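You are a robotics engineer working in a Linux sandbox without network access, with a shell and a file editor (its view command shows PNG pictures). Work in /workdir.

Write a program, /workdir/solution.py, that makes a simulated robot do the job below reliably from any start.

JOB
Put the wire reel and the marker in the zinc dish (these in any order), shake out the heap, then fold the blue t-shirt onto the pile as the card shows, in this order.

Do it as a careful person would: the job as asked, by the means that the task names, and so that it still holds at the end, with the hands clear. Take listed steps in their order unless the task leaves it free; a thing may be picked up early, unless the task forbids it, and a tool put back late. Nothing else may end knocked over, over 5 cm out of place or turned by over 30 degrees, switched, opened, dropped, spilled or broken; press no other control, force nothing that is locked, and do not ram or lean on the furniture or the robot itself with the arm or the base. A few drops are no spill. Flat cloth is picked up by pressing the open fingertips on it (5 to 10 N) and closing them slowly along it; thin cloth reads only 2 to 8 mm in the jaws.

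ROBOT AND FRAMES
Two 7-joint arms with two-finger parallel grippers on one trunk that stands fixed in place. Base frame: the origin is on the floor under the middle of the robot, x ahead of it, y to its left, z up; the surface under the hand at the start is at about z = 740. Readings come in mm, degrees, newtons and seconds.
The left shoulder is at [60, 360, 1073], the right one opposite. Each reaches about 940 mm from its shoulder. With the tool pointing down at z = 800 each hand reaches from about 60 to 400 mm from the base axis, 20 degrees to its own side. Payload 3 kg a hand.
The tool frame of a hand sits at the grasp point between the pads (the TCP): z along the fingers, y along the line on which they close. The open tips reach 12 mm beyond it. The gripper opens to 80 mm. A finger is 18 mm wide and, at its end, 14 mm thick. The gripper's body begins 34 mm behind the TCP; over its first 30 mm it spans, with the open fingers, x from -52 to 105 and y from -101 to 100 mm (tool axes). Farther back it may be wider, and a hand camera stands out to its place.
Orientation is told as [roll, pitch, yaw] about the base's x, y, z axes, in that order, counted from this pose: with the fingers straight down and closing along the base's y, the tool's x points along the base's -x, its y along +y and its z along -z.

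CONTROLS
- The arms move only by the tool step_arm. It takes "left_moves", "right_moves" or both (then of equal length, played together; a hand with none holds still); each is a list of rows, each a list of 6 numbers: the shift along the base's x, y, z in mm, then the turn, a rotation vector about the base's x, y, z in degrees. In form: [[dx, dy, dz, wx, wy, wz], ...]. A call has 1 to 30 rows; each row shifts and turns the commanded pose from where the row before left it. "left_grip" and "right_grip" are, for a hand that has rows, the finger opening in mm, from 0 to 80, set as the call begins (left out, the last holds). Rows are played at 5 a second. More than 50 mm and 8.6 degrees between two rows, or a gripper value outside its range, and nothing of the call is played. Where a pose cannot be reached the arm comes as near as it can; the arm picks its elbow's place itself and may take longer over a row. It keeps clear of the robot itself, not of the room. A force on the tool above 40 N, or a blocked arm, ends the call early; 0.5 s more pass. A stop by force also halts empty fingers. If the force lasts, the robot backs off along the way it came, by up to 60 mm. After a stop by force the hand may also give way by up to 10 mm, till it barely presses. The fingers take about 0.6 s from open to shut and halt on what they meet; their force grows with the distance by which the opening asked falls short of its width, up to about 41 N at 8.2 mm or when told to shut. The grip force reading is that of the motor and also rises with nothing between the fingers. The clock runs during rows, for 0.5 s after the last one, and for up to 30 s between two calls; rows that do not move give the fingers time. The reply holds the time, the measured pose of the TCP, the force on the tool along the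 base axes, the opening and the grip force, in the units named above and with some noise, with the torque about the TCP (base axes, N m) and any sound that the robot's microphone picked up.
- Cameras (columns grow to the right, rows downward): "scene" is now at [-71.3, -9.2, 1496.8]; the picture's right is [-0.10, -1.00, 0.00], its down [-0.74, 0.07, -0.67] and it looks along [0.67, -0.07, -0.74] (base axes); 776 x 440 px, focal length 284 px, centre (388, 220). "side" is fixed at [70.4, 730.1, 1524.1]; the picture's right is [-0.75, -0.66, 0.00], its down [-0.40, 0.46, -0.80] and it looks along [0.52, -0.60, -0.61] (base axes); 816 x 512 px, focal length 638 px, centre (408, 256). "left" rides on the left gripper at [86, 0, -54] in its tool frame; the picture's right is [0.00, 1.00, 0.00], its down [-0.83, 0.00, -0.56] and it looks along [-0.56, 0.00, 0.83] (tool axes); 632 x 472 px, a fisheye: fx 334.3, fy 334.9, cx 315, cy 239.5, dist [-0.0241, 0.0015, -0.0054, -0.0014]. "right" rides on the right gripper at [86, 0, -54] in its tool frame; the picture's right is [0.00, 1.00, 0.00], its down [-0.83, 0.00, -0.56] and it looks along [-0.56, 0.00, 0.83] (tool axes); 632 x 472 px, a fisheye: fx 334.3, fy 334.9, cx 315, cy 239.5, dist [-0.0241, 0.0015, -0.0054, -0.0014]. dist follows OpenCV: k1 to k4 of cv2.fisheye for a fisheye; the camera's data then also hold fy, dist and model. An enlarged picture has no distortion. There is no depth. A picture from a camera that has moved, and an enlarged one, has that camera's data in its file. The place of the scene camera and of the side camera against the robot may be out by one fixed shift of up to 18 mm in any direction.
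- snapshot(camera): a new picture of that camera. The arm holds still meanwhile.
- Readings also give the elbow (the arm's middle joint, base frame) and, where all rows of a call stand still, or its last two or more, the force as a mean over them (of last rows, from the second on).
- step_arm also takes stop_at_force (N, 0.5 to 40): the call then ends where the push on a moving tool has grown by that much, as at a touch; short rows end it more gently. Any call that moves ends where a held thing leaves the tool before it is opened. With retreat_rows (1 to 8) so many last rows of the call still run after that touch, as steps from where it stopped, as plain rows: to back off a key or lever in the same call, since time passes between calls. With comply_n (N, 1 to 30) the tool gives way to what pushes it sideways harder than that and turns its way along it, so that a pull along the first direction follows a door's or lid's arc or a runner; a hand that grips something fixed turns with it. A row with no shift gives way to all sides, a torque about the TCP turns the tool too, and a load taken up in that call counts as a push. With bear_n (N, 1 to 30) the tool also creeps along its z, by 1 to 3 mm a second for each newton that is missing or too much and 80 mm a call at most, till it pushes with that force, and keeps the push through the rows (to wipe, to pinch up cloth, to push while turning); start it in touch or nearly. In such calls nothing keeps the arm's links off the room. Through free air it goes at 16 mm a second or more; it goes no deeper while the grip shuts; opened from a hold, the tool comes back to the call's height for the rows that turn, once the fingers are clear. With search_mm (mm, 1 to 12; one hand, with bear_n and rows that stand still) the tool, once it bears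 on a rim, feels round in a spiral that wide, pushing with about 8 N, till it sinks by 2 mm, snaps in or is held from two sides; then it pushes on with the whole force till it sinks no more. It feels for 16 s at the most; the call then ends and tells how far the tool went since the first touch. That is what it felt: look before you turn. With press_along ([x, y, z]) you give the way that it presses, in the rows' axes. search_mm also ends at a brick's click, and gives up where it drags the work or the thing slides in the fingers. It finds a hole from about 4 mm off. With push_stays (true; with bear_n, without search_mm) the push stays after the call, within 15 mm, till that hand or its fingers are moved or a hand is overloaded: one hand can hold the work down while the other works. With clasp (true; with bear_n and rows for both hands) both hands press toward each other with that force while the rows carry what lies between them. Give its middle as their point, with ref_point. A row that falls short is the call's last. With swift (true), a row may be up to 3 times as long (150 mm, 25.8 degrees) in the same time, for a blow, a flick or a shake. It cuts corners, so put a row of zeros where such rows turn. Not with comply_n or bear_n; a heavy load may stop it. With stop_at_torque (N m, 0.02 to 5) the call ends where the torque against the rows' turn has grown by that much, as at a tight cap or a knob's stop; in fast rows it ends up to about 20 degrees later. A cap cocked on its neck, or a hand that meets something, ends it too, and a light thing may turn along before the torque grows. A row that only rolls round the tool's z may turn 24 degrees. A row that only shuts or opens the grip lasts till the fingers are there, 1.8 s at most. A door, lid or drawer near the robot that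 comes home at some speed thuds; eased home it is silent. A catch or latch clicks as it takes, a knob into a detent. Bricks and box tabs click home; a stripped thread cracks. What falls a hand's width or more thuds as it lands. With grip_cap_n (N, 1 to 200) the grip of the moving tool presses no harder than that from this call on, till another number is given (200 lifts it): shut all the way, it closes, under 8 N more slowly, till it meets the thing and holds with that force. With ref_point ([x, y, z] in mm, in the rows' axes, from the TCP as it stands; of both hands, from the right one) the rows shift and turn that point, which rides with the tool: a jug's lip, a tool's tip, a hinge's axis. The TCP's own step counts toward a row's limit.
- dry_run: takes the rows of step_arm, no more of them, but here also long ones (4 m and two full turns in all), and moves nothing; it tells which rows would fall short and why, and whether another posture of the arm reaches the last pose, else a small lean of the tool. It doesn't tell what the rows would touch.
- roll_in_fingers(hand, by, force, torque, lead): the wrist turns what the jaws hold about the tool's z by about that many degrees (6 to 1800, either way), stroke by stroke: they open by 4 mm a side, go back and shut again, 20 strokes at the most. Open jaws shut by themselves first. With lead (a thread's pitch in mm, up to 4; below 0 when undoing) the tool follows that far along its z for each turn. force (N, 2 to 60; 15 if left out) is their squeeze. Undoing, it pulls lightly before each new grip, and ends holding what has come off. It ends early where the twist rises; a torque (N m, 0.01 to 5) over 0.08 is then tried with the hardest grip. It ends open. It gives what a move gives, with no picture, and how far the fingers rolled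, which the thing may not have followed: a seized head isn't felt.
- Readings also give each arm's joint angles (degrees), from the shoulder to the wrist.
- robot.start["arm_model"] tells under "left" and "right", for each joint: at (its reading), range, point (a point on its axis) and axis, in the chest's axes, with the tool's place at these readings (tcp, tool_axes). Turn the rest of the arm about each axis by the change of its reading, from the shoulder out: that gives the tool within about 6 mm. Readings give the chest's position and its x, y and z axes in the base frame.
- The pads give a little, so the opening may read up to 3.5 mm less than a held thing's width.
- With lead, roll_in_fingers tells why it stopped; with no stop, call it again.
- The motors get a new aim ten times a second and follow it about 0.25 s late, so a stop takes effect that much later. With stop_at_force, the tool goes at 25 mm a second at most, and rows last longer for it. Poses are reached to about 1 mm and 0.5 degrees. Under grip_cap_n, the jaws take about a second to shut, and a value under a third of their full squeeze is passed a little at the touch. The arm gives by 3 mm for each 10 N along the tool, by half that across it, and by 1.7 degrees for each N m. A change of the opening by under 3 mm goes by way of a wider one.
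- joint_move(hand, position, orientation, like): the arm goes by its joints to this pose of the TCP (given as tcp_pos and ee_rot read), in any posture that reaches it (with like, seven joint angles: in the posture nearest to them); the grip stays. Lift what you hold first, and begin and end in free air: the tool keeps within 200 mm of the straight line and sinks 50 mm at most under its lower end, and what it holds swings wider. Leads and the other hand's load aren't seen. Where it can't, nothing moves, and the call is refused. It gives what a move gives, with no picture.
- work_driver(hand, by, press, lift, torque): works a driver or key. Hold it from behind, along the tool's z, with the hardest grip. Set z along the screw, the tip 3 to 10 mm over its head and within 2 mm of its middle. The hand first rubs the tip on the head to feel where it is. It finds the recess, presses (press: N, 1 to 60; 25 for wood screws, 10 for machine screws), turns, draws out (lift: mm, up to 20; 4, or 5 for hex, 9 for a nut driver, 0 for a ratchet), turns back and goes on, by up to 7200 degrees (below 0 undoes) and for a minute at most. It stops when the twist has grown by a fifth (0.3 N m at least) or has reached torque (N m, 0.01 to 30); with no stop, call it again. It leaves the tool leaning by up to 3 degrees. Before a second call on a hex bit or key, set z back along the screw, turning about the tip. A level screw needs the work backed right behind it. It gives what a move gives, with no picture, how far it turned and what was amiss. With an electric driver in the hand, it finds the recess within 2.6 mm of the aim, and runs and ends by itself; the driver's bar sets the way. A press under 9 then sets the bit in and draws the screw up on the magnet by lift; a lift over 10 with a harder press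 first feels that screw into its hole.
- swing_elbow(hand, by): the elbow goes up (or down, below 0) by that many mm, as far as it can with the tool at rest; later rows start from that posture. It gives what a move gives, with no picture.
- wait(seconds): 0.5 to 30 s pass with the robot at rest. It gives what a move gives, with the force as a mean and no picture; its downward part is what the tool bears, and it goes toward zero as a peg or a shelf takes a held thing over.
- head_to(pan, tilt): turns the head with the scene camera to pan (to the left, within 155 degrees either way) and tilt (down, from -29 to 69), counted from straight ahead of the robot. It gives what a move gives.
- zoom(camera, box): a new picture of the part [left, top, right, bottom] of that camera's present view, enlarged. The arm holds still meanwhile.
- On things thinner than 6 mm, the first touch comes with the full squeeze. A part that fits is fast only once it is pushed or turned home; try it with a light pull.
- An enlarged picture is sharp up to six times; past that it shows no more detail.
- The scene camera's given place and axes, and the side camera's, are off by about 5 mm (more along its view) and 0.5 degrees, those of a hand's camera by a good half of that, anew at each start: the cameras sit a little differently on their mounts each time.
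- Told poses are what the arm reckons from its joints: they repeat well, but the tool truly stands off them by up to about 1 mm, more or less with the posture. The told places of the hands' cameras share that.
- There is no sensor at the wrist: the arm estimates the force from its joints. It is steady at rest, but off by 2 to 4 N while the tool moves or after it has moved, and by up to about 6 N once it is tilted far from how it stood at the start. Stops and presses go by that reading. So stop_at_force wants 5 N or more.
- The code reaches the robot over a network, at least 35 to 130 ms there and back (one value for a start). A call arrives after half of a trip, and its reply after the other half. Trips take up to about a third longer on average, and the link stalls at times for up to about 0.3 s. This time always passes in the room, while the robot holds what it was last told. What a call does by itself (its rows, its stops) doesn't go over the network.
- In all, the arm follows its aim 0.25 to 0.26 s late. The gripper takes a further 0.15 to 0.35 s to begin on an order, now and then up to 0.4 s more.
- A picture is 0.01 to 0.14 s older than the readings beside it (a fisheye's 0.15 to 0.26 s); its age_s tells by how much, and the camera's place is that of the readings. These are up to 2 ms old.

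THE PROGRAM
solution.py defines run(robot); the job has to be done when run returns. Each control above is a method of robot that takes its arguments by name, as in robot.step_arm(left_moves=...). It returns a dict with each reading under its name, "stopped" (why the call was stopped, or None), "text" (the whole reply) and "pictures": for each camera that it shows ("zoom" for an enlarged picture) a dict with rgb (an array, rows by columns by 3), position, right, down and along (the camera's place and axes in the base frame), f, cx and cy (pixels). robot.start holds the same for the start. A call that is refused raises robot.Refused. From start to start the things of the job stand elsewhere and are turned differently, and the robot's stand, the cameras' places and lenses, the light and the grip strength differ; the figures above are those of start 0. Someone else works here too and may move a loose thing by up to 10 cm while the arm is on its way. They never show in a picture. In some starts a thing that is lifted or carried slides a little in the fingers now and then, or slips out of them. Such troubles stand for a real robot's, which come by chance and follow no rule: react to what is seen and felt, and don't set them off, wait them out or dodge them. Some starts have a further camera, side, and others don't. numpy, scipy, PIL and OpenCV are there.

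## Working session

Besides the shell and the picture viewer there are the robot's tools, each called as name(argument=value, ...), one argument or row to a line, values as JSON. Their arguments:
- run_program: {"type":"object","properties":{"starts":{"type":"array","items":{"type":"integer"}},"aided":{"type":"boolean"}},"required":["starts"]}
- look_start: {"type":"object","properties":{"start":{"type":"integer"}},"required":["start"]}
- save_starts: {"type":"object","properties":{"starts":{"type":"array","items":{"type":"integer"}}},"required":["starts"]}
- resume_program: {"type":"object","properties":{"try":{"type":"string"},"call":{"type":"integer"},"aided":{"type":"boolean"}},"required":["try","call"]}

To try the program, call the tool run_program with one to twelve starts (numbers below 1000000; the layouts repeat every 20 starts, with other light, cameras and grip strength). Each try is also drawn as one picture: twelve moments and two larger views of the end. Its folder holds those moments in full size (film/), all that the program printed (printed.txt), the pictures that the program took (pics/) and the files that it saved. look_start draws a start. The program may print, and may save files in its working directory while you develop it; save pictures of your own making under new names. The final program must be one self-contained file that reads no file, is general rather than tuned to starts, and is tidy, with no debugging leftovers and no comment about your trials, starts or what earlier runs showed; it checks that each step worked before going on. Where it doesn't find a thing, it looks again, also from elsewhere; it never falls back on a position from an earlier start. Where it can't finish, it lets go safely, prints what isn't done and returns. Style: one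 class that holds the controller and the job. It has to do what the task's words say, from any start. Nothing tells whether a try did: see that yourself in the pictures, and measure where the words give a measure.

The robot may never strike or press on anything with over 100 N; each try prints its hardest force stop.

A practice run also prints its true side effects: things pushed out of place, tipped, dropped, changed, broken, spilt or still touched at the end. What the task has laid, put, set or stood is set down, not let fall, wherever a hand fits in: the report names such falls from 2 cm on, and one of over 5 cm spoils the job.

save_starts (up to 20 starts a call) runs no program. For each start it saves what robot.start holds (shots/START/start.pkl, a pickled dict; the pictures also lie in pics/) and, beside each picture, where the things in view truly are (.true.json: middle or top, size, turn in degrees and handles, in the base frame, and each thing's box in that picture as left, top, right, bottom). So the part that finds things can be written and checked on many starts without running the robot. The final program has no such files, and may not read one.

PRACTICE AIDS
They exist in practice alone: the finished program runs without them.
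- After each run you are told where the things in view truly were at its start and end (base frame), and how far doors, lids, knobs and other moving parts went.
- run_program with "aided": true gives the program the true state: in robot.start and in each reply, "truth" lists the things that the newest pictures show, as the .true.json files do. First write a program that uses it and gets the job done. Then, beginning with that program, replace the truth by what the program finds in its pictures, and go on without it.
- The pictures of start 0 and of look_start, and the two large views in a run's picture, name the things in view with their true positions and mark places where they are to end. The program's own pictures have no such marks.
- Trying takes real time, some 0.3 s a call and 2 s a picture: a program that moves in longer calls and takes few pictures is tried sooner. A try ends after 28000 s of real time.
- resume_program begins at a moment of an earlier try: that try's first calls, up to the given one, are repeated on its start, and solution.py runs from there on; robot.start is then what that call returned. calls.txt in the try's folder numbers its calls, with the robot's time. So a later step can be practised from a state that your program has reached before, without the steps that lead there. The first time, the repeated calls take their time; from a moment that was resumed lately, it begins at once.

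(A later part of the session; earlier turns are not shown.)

View /workdir/dev/out/a.png

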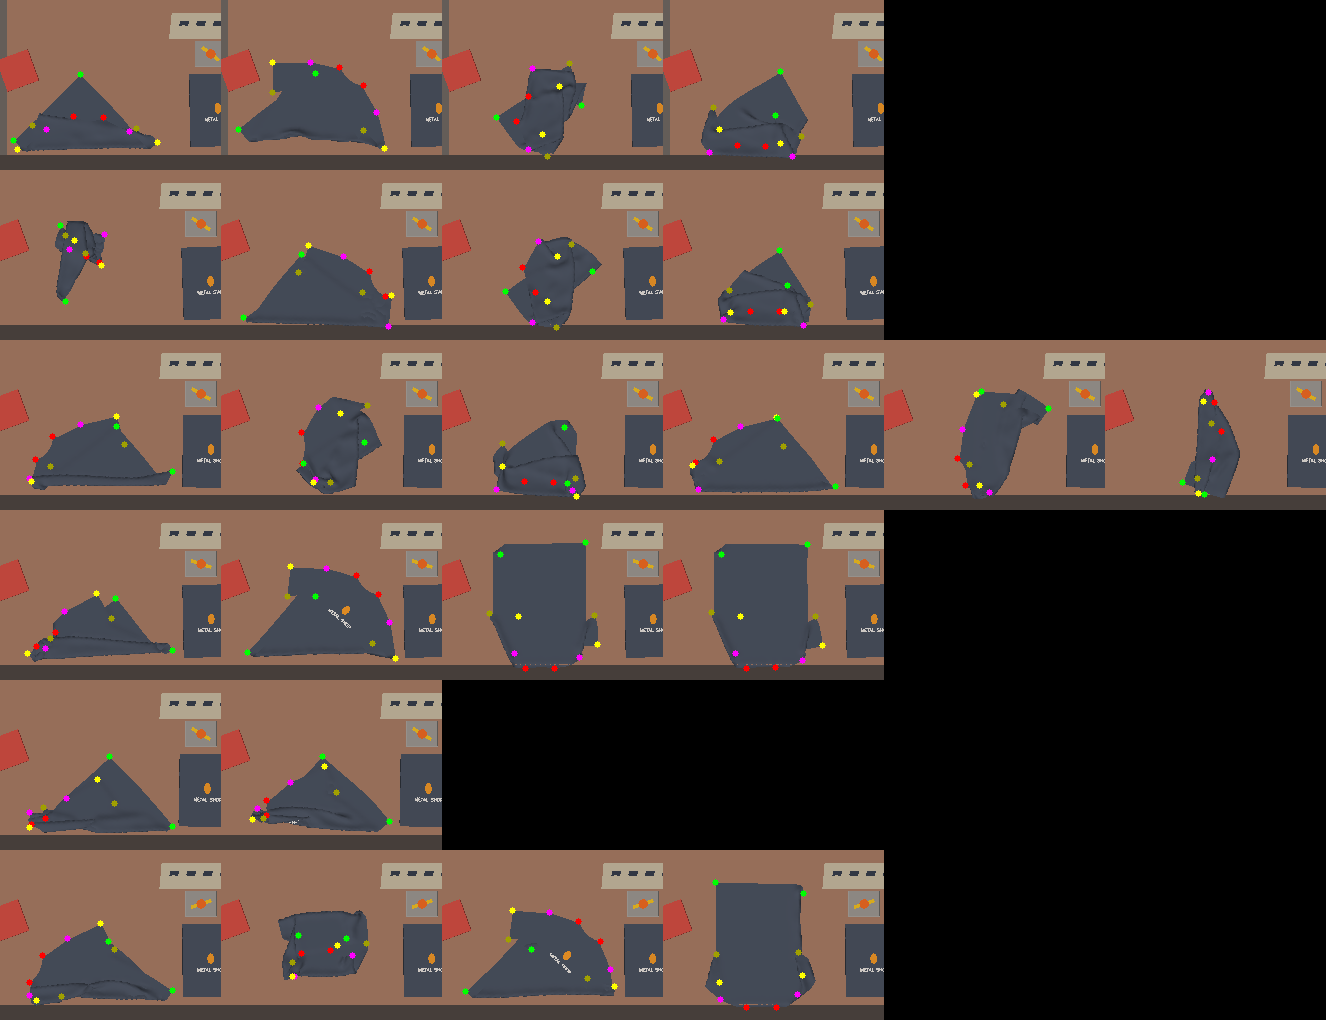

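```bash
cd /workdir/dev; ls -la . p sim; cat mk.sh var.py; wc -l p/*.py
```

```text
.:
total 108
drwxr-xr-x 5 agent agent 4096 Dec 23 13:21 .
drwxr-xr-x 8 agent agent 4096 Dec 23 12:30 ..
-rw-r--r-- 1 agent agent 1500 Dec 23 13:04 air.py
-rw-r--r-- 1 agent agent 2092 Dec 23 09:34 cam.py
-rw-r--r-- 1 agent agent  933 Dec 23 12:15 col.py
-rw-r--r-- 1 agent agent 5616 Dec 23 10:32 expA.py
-rw-r--r-- 1 agent agent 2598 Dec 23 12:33 expB.py
-rw-r--r-- 1 agent agent 1643 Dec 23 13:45 expC.py
-rwxr-xr-x 1 agent agent  108 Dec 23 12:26 lg.sh
-rw-r--r-- 1 agent agent 3943 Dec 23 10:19 lib.py
-rwxr-xr-x 1 agent agent  131 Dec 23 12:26 mk.sh
drwxr-xr-x 2 agent agent 4096 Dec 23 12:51 out
drwxr-xr-x 2 agent agent 4096 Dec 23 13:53 p
-rwxr-xr-x 1 agent agent  443 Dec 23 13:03 pr.sh
-rw-r--r-- 1 agent agent  765 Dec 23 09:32 sheet.py
-rw-r--r-- 1 agent agent  143 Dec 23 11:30 show.py
drwxr-xr-x 2 agent agent 4096 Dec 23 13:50 sim
-rw-r--r-- 1 agent agent  730 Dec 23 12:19 v1.py
-rw-r--r-- 1 agent agent  594 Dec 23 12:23 v2.py
-rw-r--r-- 1 agent agent  839 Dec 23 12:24 v3.py
-rw-r--r-- 1 agent agent  452 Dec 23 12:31 v4.py
-rw-r--r-- 1 agent agent  190 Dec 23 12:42 v5.py
-rw-r--r-- 1 agent agent  325 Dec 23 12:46 v6.py
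-rw-r--r-- 1 agent agent 1046 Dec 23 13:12 v7.py
-rw-r--r-- 1 agent agent  681 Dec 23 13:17 v8.py
-rw-r--r-- 1 agent agent  556 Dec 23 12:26 var.py

p:
total 60
drwxr-xr-x 2 agent agent  4096 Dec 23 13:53 .
drwxr-xr-x 5 agent agent  4096 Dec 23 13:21 ..
-rw-r--r-- 1 agent agent 12842 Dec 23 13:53 a_head.py
-rw-r--r-- 1 agent agent  9725 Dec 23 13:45 b_motion.py
-rw-r--r-- 1 agent agent  5165 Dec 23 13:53 c_things.py
-rw-r--r-- 1 agent agent 11907 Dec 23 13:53 d_unfold.py
-rw-r--r-- 1 agent agent  1996 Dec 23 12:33 z_debug.py

sim:
total 360
drwxr-xr-x 2 agent agent  4096 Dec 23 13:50 .
drwxr-xr-x 5 agent agent  4096 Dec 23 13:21 ..
-rw-r--r-- 1 agent agent   175 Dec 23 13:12 c1.py
-rw-r--r-- 1 agent agent 12057 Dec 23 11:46 cloth.py
-rw-r--r-- 1 agent agent  1086 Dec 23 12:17 e1.py
-rw-r--r-- 1 agent agent   805 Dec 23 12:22 e2.py
-rw-r--r-- 1 agent agent  3087 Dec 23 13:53 ex.py
-rw-r--r-- 1 agent agent  2442 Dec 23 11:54 f1.py
-rw-r--r-- 1 agent agent  1047 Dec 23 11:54 f2.py
-rw-r--r-- 1 agent agent  1694 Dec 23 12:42 f3.py
-rw-r--r-- 1 agent agent 22304 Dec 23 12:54 heap0.npy
-rw-r--r-- 1 agent agent 22304 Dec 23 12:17 heap1.npy
-rw-r--r-- 1 agent agent 22304 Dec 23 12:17 heap10.npy
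-rw-r--r-- 1 agent agent 22304 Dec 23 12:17 heap11.npy
-rw-r--r-- 1 agent agent 22304 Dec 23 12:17 heap2.npy
-rw-r--r-- 1 agent agent 22304 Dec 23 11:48 heap3.npy
-rw-r--r-- 1 agent agent 22304 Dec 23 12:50 heap4.npy
-rw-r--r-- 1 agent agent 22304 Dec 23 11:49 heap5.npy
-rw-r--r-- 1 agent agent 22304 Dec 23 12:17 heap6.npy
-rw-r--r-- 1 agent agent 22304 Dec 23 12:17 heap7.npy
-rw-r--r-- 1 agent agent 11406 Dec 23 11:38 jit.py
-rw-r--r-- 1 agent agent   719 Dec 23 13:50 k1.py
-rw-r--r-- 1 agent agent  9016 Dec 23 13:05 log.txt
-rw-r--r-- 1 agent agent   246 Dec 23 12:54 s1.py
-rw-r--r-- 1 agent agent  1901 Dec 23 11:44 t1.py
-rw-r--r-- 1 agent agent   367 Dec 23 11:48 t2.py
-rw-r--r-- 1 agent agent   720 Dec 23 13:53 u1.py
-rw-r--r-- 1 agent agent   241 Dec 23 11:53 vs.sh
-rw-r--r-- 1 agent agent 21762 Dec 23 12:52 world.py
#!/bin/bash
# job + logging + what comes on stdin
cat /workdir/dev/p/[a-y]_*.py /workdir/dev/p/z_debug.py - > /workdir/solution.py
KEY= {(499.0, 249.5, 1030.7): 0, (448.8, 271.8, 1087.0): 1, (506.9, 331.6, 1101.9): 2, (578.4, 385.8, 1023.1): 3, (621.3, 205.2, 1084.7): 4, (569.3, 308.7, 1121.0): 5, (551.1, 327.9, 1031.9): 6, (590.7, 363.0, 1112.5): 7, (521.2, 212.9, 1087.5): 8, (564.7, 184.4, 1059.9): 9, (568.5, 273.9, 1030.2): 10, (495.1, 258.2, 1093.9): 11, (565.1, 378.1, 1040.4): 12, (547.4, 276.5, 1068.7): 13, (500.9, 292.4, 1021.1): 14, (509.6, 236.5, 1030.5): 15, (647.3, 192.9, 1052.0): 16, (559.5, 334.2, 1101.4): 17, (486.9, 206.3, 1089.3): 18, (493.7, 294.0, 1099.3): 19}
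  264 p/a_head.py
  190 p/b_motion.py
   93 p/c_things.py
  219 p/d_unfold.py
   30 p/z_debug.py
  796 total
```

```bash
cd /workdir/dev; cat p/a_head.py
```

```text
"""Clears the table, shakes out the blue t-shirt and folds it onto the pile.

Lengths are in mm and angles in degrees, in the base frame. A hand's pose is the vector
[x, y, z, yaw, lean_x, lean_y]: the tool turned by yaw about the vertical, and its fingers
then leant that many degrees toward +x and +y. Places on the shirt are (u, v): across from
its middle, and down from the neck points.
"""
import cv2
import numpy as np
from scipy import ndimage, optimize
from scipy.spatial.transform import Rotation

HANDS = ('left', 'right')
SIDE = {'left': 1, 'right': -1}
OTHER = {'left': 'right', 'right': 'left'}
SHOULDER = {hand: np.array([60., 360. * side, 1073.]) for hand, side in SIDE.items()}
REST_JOINTS = [10, -33, 10, 100, 5, 113, 20]
SIDEWAYS_JOINTS = [0, 10, -10, 115, 95, 70, -115]
TABLE = 740.
TABLE_EDGE = 245.
UNDER_SHELF = 1430.
MAX_TABLE_LEAN = 28.
HANG_X, HANG_Z, SPREAD_X = 600., 1640., 520.  # where one hand and two hands hold the shirt up
COLLAR_X = 210.  # where the neck lies while the shirt is folded

# The map of the table: cell size, and the place of every cell.
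CELL = 2.5
CORNER = np.array([110., -1050.])
GRID = np.stack(np.meshgrid(np.arange(CORNER[0], 1050, CELL), np.arange(CORNER[1], 600, CELL), indexing='ij'), -1)

# Half the outline of a t-shirt that lies flat, from the back of the neck to the hem.
HALF_SHIRT = np.array([(0, 22), (45, 16), (76, 0), (95, 18), (216, 70), (369, 188), (280, 312), (245, 275), (245, 680)], float)
SHIRT = np.r_[HALF_SHIRT, HALF_SHIRT[:0:-1] * [-1, 1]]
SHIRT_LENGTH = 680.
PARTS = {'collar': lambda u, v: v < 66, 'hem': lambda u, v: v > 500, 'body': lambda u, v: (v < 66) | (v > 340)}
FOLDED_WIDTH, FOLDED_LENGTH = 280., 365.
DISH_SIZE = np.array([164., 134.])
PILE_SIZE, PILE_TOP = np.array([362., 278.]), 779.

# For each loose thing: its size from above, half its height, its green tint against the wood, its place across the dish.
THINGS = {'wire reel': ((48, 48), 14, -0.45, 29), 'marker': ((111, 18), 9, 0.1, -27)}


class Failed(Exception):
    """A step could not be done."""


def unit(vector):
    return np.asarray(vector, float) / max(np.linalg.norm(vector), 1e-9)


def bearing(vector):
    return np.degrees(np.arctan2(vector[1], vector[0]))


def heading(angle):
    return np.array([np.cos(np.radians(angle)), np.sin(np.radians(angle))])


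def wrap(angle, period=360.):
    return (angle + period / 2) % period - period / 2


def attitude(pose):
    return Rotation.from_rotvec([pose[5], -pose[4], 0], degrees=True) * Rotation.from_euler('z', pose[3], degrees=True)


def project(picture, points):
    """Pixels of points in a picture; NaN where they are out of view."""
    offset = np.asarray(points, float) - picture['position']
    x, y, z = (offset @ np.asarray(picture[axis], float) for axis in ('right', 'down', 'along'))
    radius = np.hypot(x, y) + 1e-9
    angle = np.arctan2(radius, z)
    if 'dist' in picture:
        spread = angle * np.polyval([*picture['dist'][::-1], 1], angle ** 2)
    else:
        spread = np.tan(angle)
    column = picture['cx'] + picture['f'] * spread * x / radius
    row = picture['cy'] + picture.get('fy', picture['f']) * spread * y / radius
    rows, columns = picture['rgb'].shape[:2]
    seen = (angle < 1.02) & (column >= 0) & (column <= columns - 1) & (row >= 0) & (row <= rows - 1)
    return np.where(seen[..., None], np.stack([column, row], -1), np.nan)


def sample(picture, points):
    """Colours of a grid of points, and how far to trust each: not at all out of view or behind the open fingers."""
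    pixels = np.nan_to_num(project(picture, points), nan=-9).astype(np.float32)
    rows, columns = picture['rgb'].shape[:2]
    margin = np.minimum(pixels, [columns, rows] - pixels).min(-1)
    if 'dist' in picture:
        across, down = np.moveaxis(pixels - [picture['cx'], picture['cy']], -1, 0)
        between = np.minimum(0.31 * picture['f'] - np.abs(across), 0.58 * picture['f'] - down)
        margin = np.minimum(margin, np.maximum(0.24 * picture['f'] - down, between))
    colours = cv2.remap(picture['rgb'], pixels[..., 0], pixels[..., 1], cv2.INTER_LINEAR)
    return colours.astype(np.float32), np.clip(margin / 20, 0, 1)


def at_height(points, z):
    return np.concatenate([points, np.full(points.shape[:-1] + (1,), z)], -1)


def tint(colours, channel, blur=1.):
    """Log ratio of the green (1) or blue (2) channel to the red one."""
    colours = cv2.GaussianBlur(colours, (0, 0), blur) + 3
    return np.log(colours[..., channel] / colours[..., 0])


def to_cells(points):
    return (np.asarray(points, float) - CORNER) / CELL


def lookup(field, points):
    return ndimage.map_coordinates(field, np.moveaxis(to_cells(points), -1, 0), order=1, mode='nearest')


def region(polygon):
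    """The map's cells inside a polygon."""
    mask = np.zeros(GRID.shape[:2], np.uint8)
    cv2.fillPoly(mask, [np.round(to_cells(polygon)[:, ::-1] * 8).astype(np.int32)], 1, shift=3)
    return mask > 0


def depth_inside(mask):
    """Distance of every cell from the mask's edge, negative outside."""
    inside, outside = (cv2.distanceTransform(m.astype(np.uint8), cv2.DIST_L2, 5) for m in (mask, ~mask))
    return CELL * np.where(mask, inside - 0.5, 0.5 - outside)


def blobs(mask):
    """The connected parts of a mask, largest first."""
    labels, count = ndimage.label(mask)
    sizes = np.bincount(labels.ravel())[1:]
    return [labels == k + 1 for k in np.argsort(-sizes)[:6]]


def resample(polygon, step):
    """Evenly spaced points round a closed polygon."""
    ring = np.r_[polygon, polygon[:1]]
    along = np.r_[0, np.cumsum(np.linalg.norm(np.diff(ring, axis=0), axis=1))]
    marks = np.linspace(0, along[-1], max(8, int(along[-1] / step)), endpoint=False)
    return np.stack([np.interp(marks, along, ring[:, k]) for k in (0, 1)], 1)


def outline(mask, step=5.):
    """Points round a mask, anticlockwise."""
    contours = cv2.findContours(mask.astype(np.uint8), cv2.RETR_EXTERNAL, cv2.CHAIN_APPROX_NONE)[0]
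    points = max(contours, key=len)[:, 0, ::-1] * CELL + CORNER
    points = resample(ndimage.gaussian_filter1d(points, 1.5, axis=0, mode='wrap'), step)
    return points if cv2.contourArea(points.astype(np.float32), True) > 0 else points[::-1]


def rectangle(mask):
    """Middle, size (long side first) and bearing of the long side of the smallest rectangle round a mask."""
    middle, size, angle = cv2.minAreaRect(outline(mask, 2.5).astype(np.float32))
    return np.array(middle), np.sort(size)[::-1], wrap(angle + 90 * (size[0] < size[1]), 180)


def box(middle, size, angle):
    """The corners of a rectangle."""
    return middle + np.array([(1, 1), (-1, 1), (-1, -1), (1, -1)]) * size / 2 @ [heading(angle), heading(angle + 90)]


def place(frame, points):
    """Table places of shirt places (u, v). A frame is x, y of the neck and the bearing from there to the hem."""
    return frame[:2] + np.asarray(points, float) @ [heading(frame[2] + 90), heading(frame[2])]


def unplace(frame, points):
    return (np.asarray(points, float) - frame[:2]) @ np.transpose([heading(frame[2] + 90), heading(frame[2])])


def side_view(picture, top, width=210.):
    """Cloth that hangs from a point, seen on the upright plane through it: points, cloth mask, mask of what is in view."""
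    across = heading(bearing(top - picture['position']) + 90)
    heights, offsets = np.meshgrid(np.arange(top[2] + 30, TABLE - 120, -3.), np.arange(-width, width, 3.), indexing='ij')
    points = np.dstack([top[:2] + offsets[..., None] * across, heights])
    colours, weight = sample(picture, points)
    seen = ndimage.binary_erosion(weight > 0, iterations=2, border_value=1)
    blue, bright = tint(colours, 2, 0.8), colours.mean(-1)
    core = seen & (np.abs(offsets) < width - 130) & (bright < np.percentile(bright[seen], 70))
    if core.sum() < 50:
        return points, np.zeros_like(seen), seen
    cloth, room = np.percentile(blue[core], 90), np.percentile(blue[seen], 25)
    darkness = np.log((np.median(bright[seen & (blue < room + 0.1)]) + 3) / (bright + 3))
    mask = seen & ((blue - room) / max(cloth - room, 0.4) + 0.45 * np.clip(darkness, -1, 0.8) > 0.6) & (bright < 205)
    parts = blobs(ndimage.binary_opening(mask)) or [mask]
    mask = max(parts, key=lambda part: (part & core).sum())
    return points, ndimage.binary_fill_holes(mask), seen


def lowest(points, mask, seen):
    """The lowest point of hanging cloth."""
    rows = np.flatnonzero(mask.any(1))[-3:]
    if not len(rows):
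        raise Failed('the hanging shirt is not in sight')
    return points[rows][mask[rows]].mean(0)


def print_mask(colours, cloth):
    """Where the light print shows on the dark cloth."""
    red = cv2.GaussianBlur(colours[..., 0], (0, 0), 1.)
    around = ndimage.median_filter(red[::4, ::4], 9).repeat(4, 0).repeat(4, 1)[:red.shape[0], :red.shape[1]]
    return ndimage.binary_erosion(cloth, iterations=5) & (red > 1.5 * around + 8)


def fit_shirt(mask, part):
    """The frame in which a part of the flat shirt's outline fits the mask best, and how far off it is on average."""
    depth, edge, rim = depth_inside(mask), outline(mask, 15.), resample(SHIRT, 8.)
    rim = rim[PARTS[part](np.abs(rim[:, 0]), rim[:, 1])]

    def misses(frame):
        points = place(frame, rim)
        return np.where(points[:, 0] > TABLE_EDGE + 8, lookup(depth, points), 8.)

    # First guesses put the middle of the neck or of the hem at each point of the edge in turn.
    anchor, turn = ((0, 22), 90) if part == 'collar' else ((0, SHIRT_LENGTH), -90)
    angles = [bearing(chord) + turn for chord in np.roll(edge, -9, 0) - np.roll(edge, 9, 0)]
    guesses = [np.r_[point - place(np.array([0, 0, angle]), anchor), angle] for point, angle in zip(edge, angles)]
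    guesses.sort(key=lambda frame: np.minimum(np.abs(misses(frame)), 30).mean())
    best = min((optimize.least_squares(misses, guess, loss='cauchy', f_scale=5., x_scale=[1, 1, 0.2], max_nfev=30)
                for guess in guesses[:12]), key=lambda result: result.cost)
    return best.x, np.minimum(np.abs(best.fun), 30).mean()


def find_dish(blueness):
    """Middle and bearing of the long side of the grey rectangle that stands out best from the wood, or None."""
    grey = np.interp(blueness, [0.08, 0.25, 0.7, 0.85], [0, 1, 1, 0])
    grey[ndimage.binary_dilation(blueness < -0.5, iterations=4)] = 0.8
    offsets = np.stack(np.mgrid[-56:57, -56:57], -1) * CELL
    in_reach = (np.linalg.norm(GRID - SHOULDER['right'][:2], axis=-1) < 860) & (np.abs(GRID[..., 0] - 575) < 265)
    best = (0.45, None)
    for angle in range(0, 180, 5):
        beyond = (np.abs(offsets @ np.transpose([heading(angle), heading(angle + 90)])) - DISH_SIZE / 2 - 4).max(-1)
        inside, ring = (beyond <= 0) & (beyond > -40), (beyond > 0) & (beyond < 22)
        score = cv2.filter2D(grey.astype(np.float32), -1, inside / inside.sum() - ring / ring.sum()) * in_reach
        best = max(best, (score.max(), (GRID[np.unravel_index(score.argmax(), score.shape)], angle)), key=lambda entry: entry[0])
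    return best[1]


def find_pile(blueness):
    """The rectangle round the blue patch that is most like a folded shirt, or None."""
    parts = [ndimage.binary_fill_holes(part) for part in blobs(ndimage.binary_opening((blueness > 0.7) & (GRID[..., 0] > TABLE_EDGE), iterations=3))]
    fits = [(np.abs(rectangle(part)[1] / PILE_SIZE - 1).sum() + 2 * abs(part.sum() * CELL ** 2 / PILE_SIZE.prod() - 0.95), rectangle(part)) for part in parts]
    return min([fit for fit in fits if fit[0] < 0.7], key=lambda fit: fit[0], default=(0, None))[1]


def find_thing(name, colours, blueness):
    """The rectangle round a loose thing in a top view, or None."""
    size, _, hue, _ = THINGS[name]
    wood = (np.abs(blueness) < 0.12) & (colours.min(-1) > 10)
    green, blue = (tint(colours, channel, 0.6) for channel in (1, 2))
    green, blue = green - np.median(green[wood]), blue - np.median(blue[wood])
    vivid = (blue - green < -0.33) & (np.abs(green - hue) < 0.26) & (GRID[..., 0] > TABLE_EDGE) & (GRID[..., 1] < 480)
    parts = [part for part in blobs(ndimage.binary_opening(ndimage.binary_closing(vivid, iterations=3))) if part.sum() > 50]
    fits = [(np.abs(rectangle(part)[1] - size).sum() / 40 + abs(np.median(green[part]) - hue) / 0.25, rectangle(part)) for part in parts]
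    return min([fit for fit in fits if fit[0] < 2], key=lambda fit: fit[0], default=(0, None))[1]


def meet(rays):
    """The point nearest to some rays (origin, point on it), and its largest distance from them."""
    planes = [np.eye(3) - np.outer(unit(point - origin), unit(point - origin)) for origin, point in rays]
    nearest = np.linalg.lstsq(sum(planes), sum(plane @ ray[0] for plane, ray in zip(planes, rays)), rcond=None)[0]
    return nearest, max(np.linalg.norm(plane @ (nearest - ray[0])) for plane, ray in zip(planes, rays))
```

```bash
cd /workdir/dev; cat p/b_motion.py p/c_things.py
```

```text
class Job:
    """The controller and the job."""

    def __init__(self, robot):
        self.robot = robot
        self.now = dict(robot.start)
        self.overview = None  # the pictures of the table, if nothing has moved since they were taken
        self.lane = 0.  # y of the strip of table in which the shirt is worked on
        self.taken = GRID[..., 0] < TABLE_EDGE  # cells in which the shirt is not looked for

    # ---- moving ----

    def call(self, name, **arguments):
        reply = getattr(self.robot, name)(**arguments)
        self.now.update(reply)
        if name != 'snapshot':
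            self.overview = None
        return reply

    def pose(self, hand):
        position = np.array(self.now[hand + '_tcp_pos'], float)
        turn = Rotation.from_euler('xyz', self.now[hand + '_ee_rot'], degrees=True)
        fingers = turn.apply([0, 0, -1])
        lean = unit(fingers[:2]) * np.degrees(np.arccos(np.clip(-fingers[2], -1, 1)))
        yaw = bearing((attitude([0, 0, 0, 0, *lean]).inv() * turn).apply([1, 0, 0]))
        outward = bearing(position - SHOULDER[hand])
        return np.r_[position, outward + wrap(yaw - outward), lean]

    def opening(self, hand):
        return self.now[hand + '_gripper_width']

    @staticmethod
    def lean_needed(hand, position):
        """The least lean away from the shoulder (toward it, if negative) that leaves the wrist well in reach."""
        offset = position - SHOULDER[hand]
        leans = np.array(sorted(range(-40, 111, 2), key=abs), float)
        sin, cos = np.sin(np.radians(leans)), np.cos(np.radians(leans))
        span = np.hypot(np.hypot(*offset[:2]) - 210 * sin - 88 * cos, offset[2] + 210 * cos - 88 * sin)
        comfort = np.interp(leans, [0, MAX_TABLE_LEAN], [670, 706])
        return leans[np.argmin(np.maximum(0, np.maximum(span - comfort, 255 - span)))]

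    def aim(self, hand, point, z, yaw=None, lean=None):
        """A pose at a point of the table's map and a height, leaning as asked or as the reach needs."""
        position = np.r_[point[:2], z]
        if lean is None:
            lean = self.lean_needed(hand, position)
        if np.ndim(lean) == 0:
            lean = lean * unit((position - SHOULDER[hand])[:2])
        return np.r_[position, self.pose(hand)[3] if yaw is None else yaw, lean]

    def raised(self, hand, by):
        return self.pose(hand) + [0, 0, by, 0, 0, 0]

    def move(self, paths, step=100., grip=None, pause=0, **options):
        """Takes each hand through its poses in rows of at most step mm. Tells whether it went all the way."""
        paths = {hand: np.vstack([self.pose(hand), poses]) for hand, poses in paths.items()}
        if not {'bear_n', 'stop_at_force'} & set(options):
            options['swift'] = True
        turn_step = 22. if 'swift' in options else 7.5
        rows = {hand: [] for hand in paths}
        for leg in range(max(map(len, paths.values())) - 1):
            ends = {hand: path[np.minimum([leg, leg + 1], len(path) - 1)] for hand, path in paths.items()}
            count = max(max(np.linalg.norm((b - a)[:3]) / step, np.linalg.norm((b - a)[3:]) / turn_step) for a, b in ends.values())
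            for hand, (a, b) in ends.items():
                poses = np.linspace(a, b, max(1, int(np.ceil(count))) + 1)
                rows[hand] += [[*(q - p)[:3], *(attitude(q) * attitude(p).inv()).as_rotvec(degrees=True)] for p, q in zip(poses, poses[1:])]
        for hand in paths:
            rows[hand] = np.array(rows[hand] + [[0] * 6] * pause).tolist()
            width = grip.get(hand) if isinstance(grip, dict) else grip
            if width is not None:
                options[hand + '_grip'] = width
        for first in range(0, max(map(len, rows.values())), 30):
            if self.call('step_arm', **{hand + '_moves': rows[hand][first:first + 30] for hand in paths}, **options)['stopped']:
                return False
        return all(np.linalg.norm((self.pose(hand) - path[-1])[:3]) < 25 for hand, path in paths.items())

    def repose(self, hand, pose, joints):
        """Takes a hand to a pose through free air, with the arm in the posture nearest to some joint angles."""
        try:
            self.call('joint_move', hand=hand, position=pose[:3].tolist(), like=joints,
                      orientation=attitude(pose).as_euler('xyz', degrees=True).tolist())
        except self.robot.Refused:
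            P('   refused')
            self.move({hand: [pose]})

    def carry(self, paths, step=100., **options):
        """A move during which the shirt has to stay in the hands that hold it."""
        holding = [hand for hand in HANDS if self.holds([hand])]
        if not self.move(paths, step, **options) or not self.holds(holding):
            raise Failed('the shirt slipped out or the hand met something')

    def stand(self, hands, rows=1, grip=None, **options):
        """Rows without a shift, for the fingers or for bearing down."""
        for hand in hands:
            options[hand + '_moves'] = [[0] * 6] * rows
            if grip is not None:
                options[hand + '_grip'] = grip
        return self.call('step_arm', **options)

    def rest(self):
        """Brings both hands to where their cameras overlook the table."""
        goals = {hand: self.aim(hand, (330, self.lane + 210 * SIDE[hand]), 1400, 0, 0) for hand in HANDS}
        if any(np.abs(self.pose(hand) - goals[hand]).max() > 8 or self.opening(hand) < 75 for hand in HANDS):
            self.move({hand: [self.raised(hand, max(0, 880 - self.pose(hand)[2])), goals[hand]] for hand in HANDS}, 140, 80, pause=1)
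        for hand in HANDS:
            if np.abs(np.subtract(self.now[hand + '_joint angles'], REST_JOINTS)).max() > 35:
                self.repose(hand, goals[hand], REST_JOINTS)

    # ---- seeing ----

    def snapshot(self, camera):
        return self.call('snapshot', camera=camera)['pictures'][camera]

    @staticmethod
    def top_view(pictures, z=TABLE + 3):
        """The table from above: its colours, and each cell's blueness from 0 (bare wood) to 1 (the shirts)."""
        points = at_height(GRID, z)
        colours, blueness, total = 0, 0, 1e-12
        for picture in pictures:
            seen, weight = sample(picture, points)
            blue = tint(seen, 2)
            on_table = (weight > 0.5) & (GRID[..., 0] > 260) & (np.abs(GRID[..., 1] + 100) < 600)
            wood, shirt = np.percentile(blue[on_table], [25, 97])
            blue = (blue - wood) / max(shirt - wood, 0.6)
            weight = weight * (1000 / np.linalg.norm(points - picture['position'], axis=-1)) ** 12
            colours, blueness, total = colours + seen * weight[..., None], blueness + blue * weight, total + weight
        return (colours / total[..., None]).astype(np.float32), blueness / total

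    def overlook(self):
        """The hands' pictures of the whole table."""
        self.rest()
        if not self.overview:
            self.overview = [self.snapshot(hand) for hand in HANDS]
        return self.overview

    def peek(self, hand, point, z, yaw=0.):
        """A picture from close above a point, in which the fingers do not hide it."""
        self.move({hand: [self.aim(hand, point[:2] + (86 - 0.3 * (z + 54 - TABLE)) * heading(yaw), z, yaw)]}, 140, pause=1)
        return self.snapshot(hand)

    def search(self, what, finder):
        """What a finder makes of the hands' pictures, taken from further places till it finds something."""
        for point in (None, (480, -380), (600, 50), (650, -560)):
            found = finder(self.overlook() if point is None else [self.peek('right', np.array(point), 1220)])
            if found is not None:
                return found
        raise Failed(f'the {what} was not found')

    def look(self, z=TABLE + 3):
        """The cells that the shirt covers."""
        self.colours, blueness = self.top_view(self.overlook(), z)
        parts = blobs(ndimage.binary_opening((blueness > 0.7) & ~self.taken, iterations=2))
        if not parts:
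            raise Failed('the shirt is not in sight')
        return ndimage.binary_fill_holes(parts[0])

    # ---- handling cloth ----

    @staticmethod
    def tip_drop(pose, opening):
        """How far the lowest corner of the fingertips is under the TCP."""
        corners = [(x, y * (opening / 2 + 10), -12) for x in (-9, 9) for y in (-1, 1)]
        return -attitude(pose).apply(corners)[:, 2].min()

    def yaw_for(self, hand, point, closing, turn=0.):
        """The yaw that closes the fingers along a bearing and leaves the wrist room to turn further by turn."""
        outward = bearing(point[:2] - SHOULDER[hand][:2])
        yaws = outward + wrap(closing + np.array([90, -90]) - outward)
        return min(yaws, key=lambda yaw: max(abs(yaw - outward), 0.9 * abs(yaw + turn + 20 * SIDE[hand])))

    def pinch(self, poses, opening=44):
        """Presses the open fingertips on the cloth and shuts them. Tells whether every hand holds some."""
        paths = {}
        for hand, pose in poses.items():
            low = pose + [0, 0, self.tip_drop(pose, opening) + 8, 0, 0, 0]
            paths[hand] = [self.aim(hand, pose, max(low[2] + 70, 880), pose[3]), low + [0, 0, 30, 0, 0, 0], low]
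        self.move(paths, 140, opening)
        self.stand(poses, 2, bear_n=7)
        self.stand(poses, 1, 0, bear_n=7)
        return self.holds(poses)

    def holds(self, hands):
        return all(0.8 < self.opening(hand) < 27 for hand in hands)

    def let_go(self, hands, opening=40):
        """Opens the fingers and draws them out of the cloth."""
        self.stand(hands, 1, opening)
        self.move({hand: [self.aim(hand, self.pose(hand), self.pose(hand)[2] + 90)] for hand in hands})


    # ---- clearing the table ----

    def locate(self, name, pictures):
        """Where a loose thing is, and the bearing of its long side, or None."""
        z = TABLE + THINGS[name][1]
        sightings = [(picture['position'], find_thing(name, *self.top_view([picture], z))) for picture in pictures]
        sightings = [(origin, found) for origin, found in sightings if found]
        if not sightings:
            return None
        point, miss = meet([(origin, np.r_[found[0], z]) for origin, found in sightings])
        if len(sightings) < 2 or miss > 20 or point[2] < z + 30:
            point = np.r_[sightings[-1][1][0], z]
        return point, sightings[-1][1][2]

    def pick(self, name, point, angle, clearance):
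        """Takes a loose thing with the right hand, after a close look from where it is about to reach down."""
        length, width = THINGS[name][0]
        opening = min(80, width + clearance)
        for _ in range(4):
            yaw = self.yaw_for('right', point, angle + 90) if length > width else 0.
            self.move({'right': [self.aim('right', point, 1000, yaw)]}, 140, 80)
            found = find_thing(name, *self.top_view([self.peek('right', point, point[2] + 150, yaw)], point[2] + 5))
            if found is None:
                return False
            shift, point, angle = np.linalg.norm(found[0] - point[:2]), np.r_[found[0], point[2]], found[2]
            if shift < 25:
                break
        yaw = self.yaw_for('right', point, angle + 90) if length > width else 0.
        goal = self.aim('right', point, point[2], yaw)
        goal[2] += self.tip_drop(goal, opening) + 3 - THINGS[name][1]
        self.move({'right': [goal + [0, 0, 70, 0, 0, 0], goal + [0, 0, 32, 0, 0, 0]]}, 60, opening)
        self.move({'right': [goal]}, 8, stop_at_force=10)
        if self.pose('right')[2] < goal[2] + 8:
            self.stand(['right'], 1, 0)
        if width - 22 < self.opening('right') < width + 12 and self.opening('right') > 8:
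            return True
        self.let_go(['right'], opening)
        return False

    def put_in_dish(self, name, dish):
        """Carries the held thing to the dish, low over its rim, and sets it down in it. Tells whether that went well."""
        grasp, held = self.pose('right'), self.opening('right')
        yaw = self.yaw_for('right', dish[0], dish[1] + 90 * (THINGS[name][0][0] > THINGS[name][0][1]))

        def carried(poses, step, **options):
            self.move({'right': poses}, step, **options)
            return self.opening('right') > held - 9

        spot = dish[0] + THINGS[name][3] * heading(wrap(dish[1] + 90, 180))
        goal = self.aim('right', spot, grasp[2], yaw, max(8, self.lean_needed('right', np.r_[spot, TABLE])))
        over = goal + [0, 0, 44, 0, 0, 0]
        beside = over + [-30, 170, 0, 0, 0, 0]
        high = max(950 if grasp[1] > beside[1] + 250 else 850, grasp[2] + 60)
        placed = carried([self.aim('right', grasp, high), self.aim('right', beside, high, yaw), beside], 80) and carried([over], 45)
        placed = placed and carried([goal], 6, stop_at_force=6)
        if placed and self.pose('right')[2] > goal[2] + 20:
            placed = False
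            if carried([over, beside], 45):
                carried([beside - [0, 0, 48, 0, 0, 0]], 6, stop_at_force=6)
        self.let_go(['right'], min(80, held + 13))
        return placed

    def clear_table(self):
        """Puts the loose things in the dish, till each has been set down there and is seen there."""
        def dish_in(pictures):
            return find_dish(self.top_view(pictures, TABLE + 13)[1])

        dish, unsettled = None, set()
        for _ in range(10):
            rough = self.search('dish', dish_in)
            if dish is None or np.linalg.norm(rough[0] - dish[0]) > 28:
                dish = dish_in([self.peek('right', rough[0], 1060)]) or rough
            inside = depth_inside(region(box(dish[0], DISH_SIZE, dish[1])))
            for name in THINGS:
                point, angle = self.search(name, lambda pictures: self.locate(name, pictures))
                P('   thing', name, point, angle, dish[0], dish[1])
                in_dish = lookup(inside, [point[:2]])[0] > 0
                if name in unsettled or not in_dish:
                    unsettled.discard(name)
                    if self.pick(name, point + [0, 0, 4 * in_dish], angle, 18 if in_dish else 60) and not self.put_in_dish(name, dish):
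                        unsettled.add(name)
                    break
            else:
                return dish
        raise Failed('the reel and the marker are not both in the dish')

    def survey(self, dish):
        """Notes where the pile is, and lays the lane for the shirt clear of it."""
        self.pile = self.search('pile', lambda pictures: find_pile(self.top_view(pictures, PILE_TOP - 8)[1]))
        self.lane = np.clip(box(*self.pile)[:, 1].max() + 515, -70, 0)
        behind_dish = (GRID[..., 0] > 830) & (GRID[..., 1] < dish[0][1] + 230)
        self.taken |= region(box(self.pile[0], self.pile[1] + 40, self.pile[2])) | region(box(dish[0], DISH_SIZE + 30, dish[1])) | behind_dish
```

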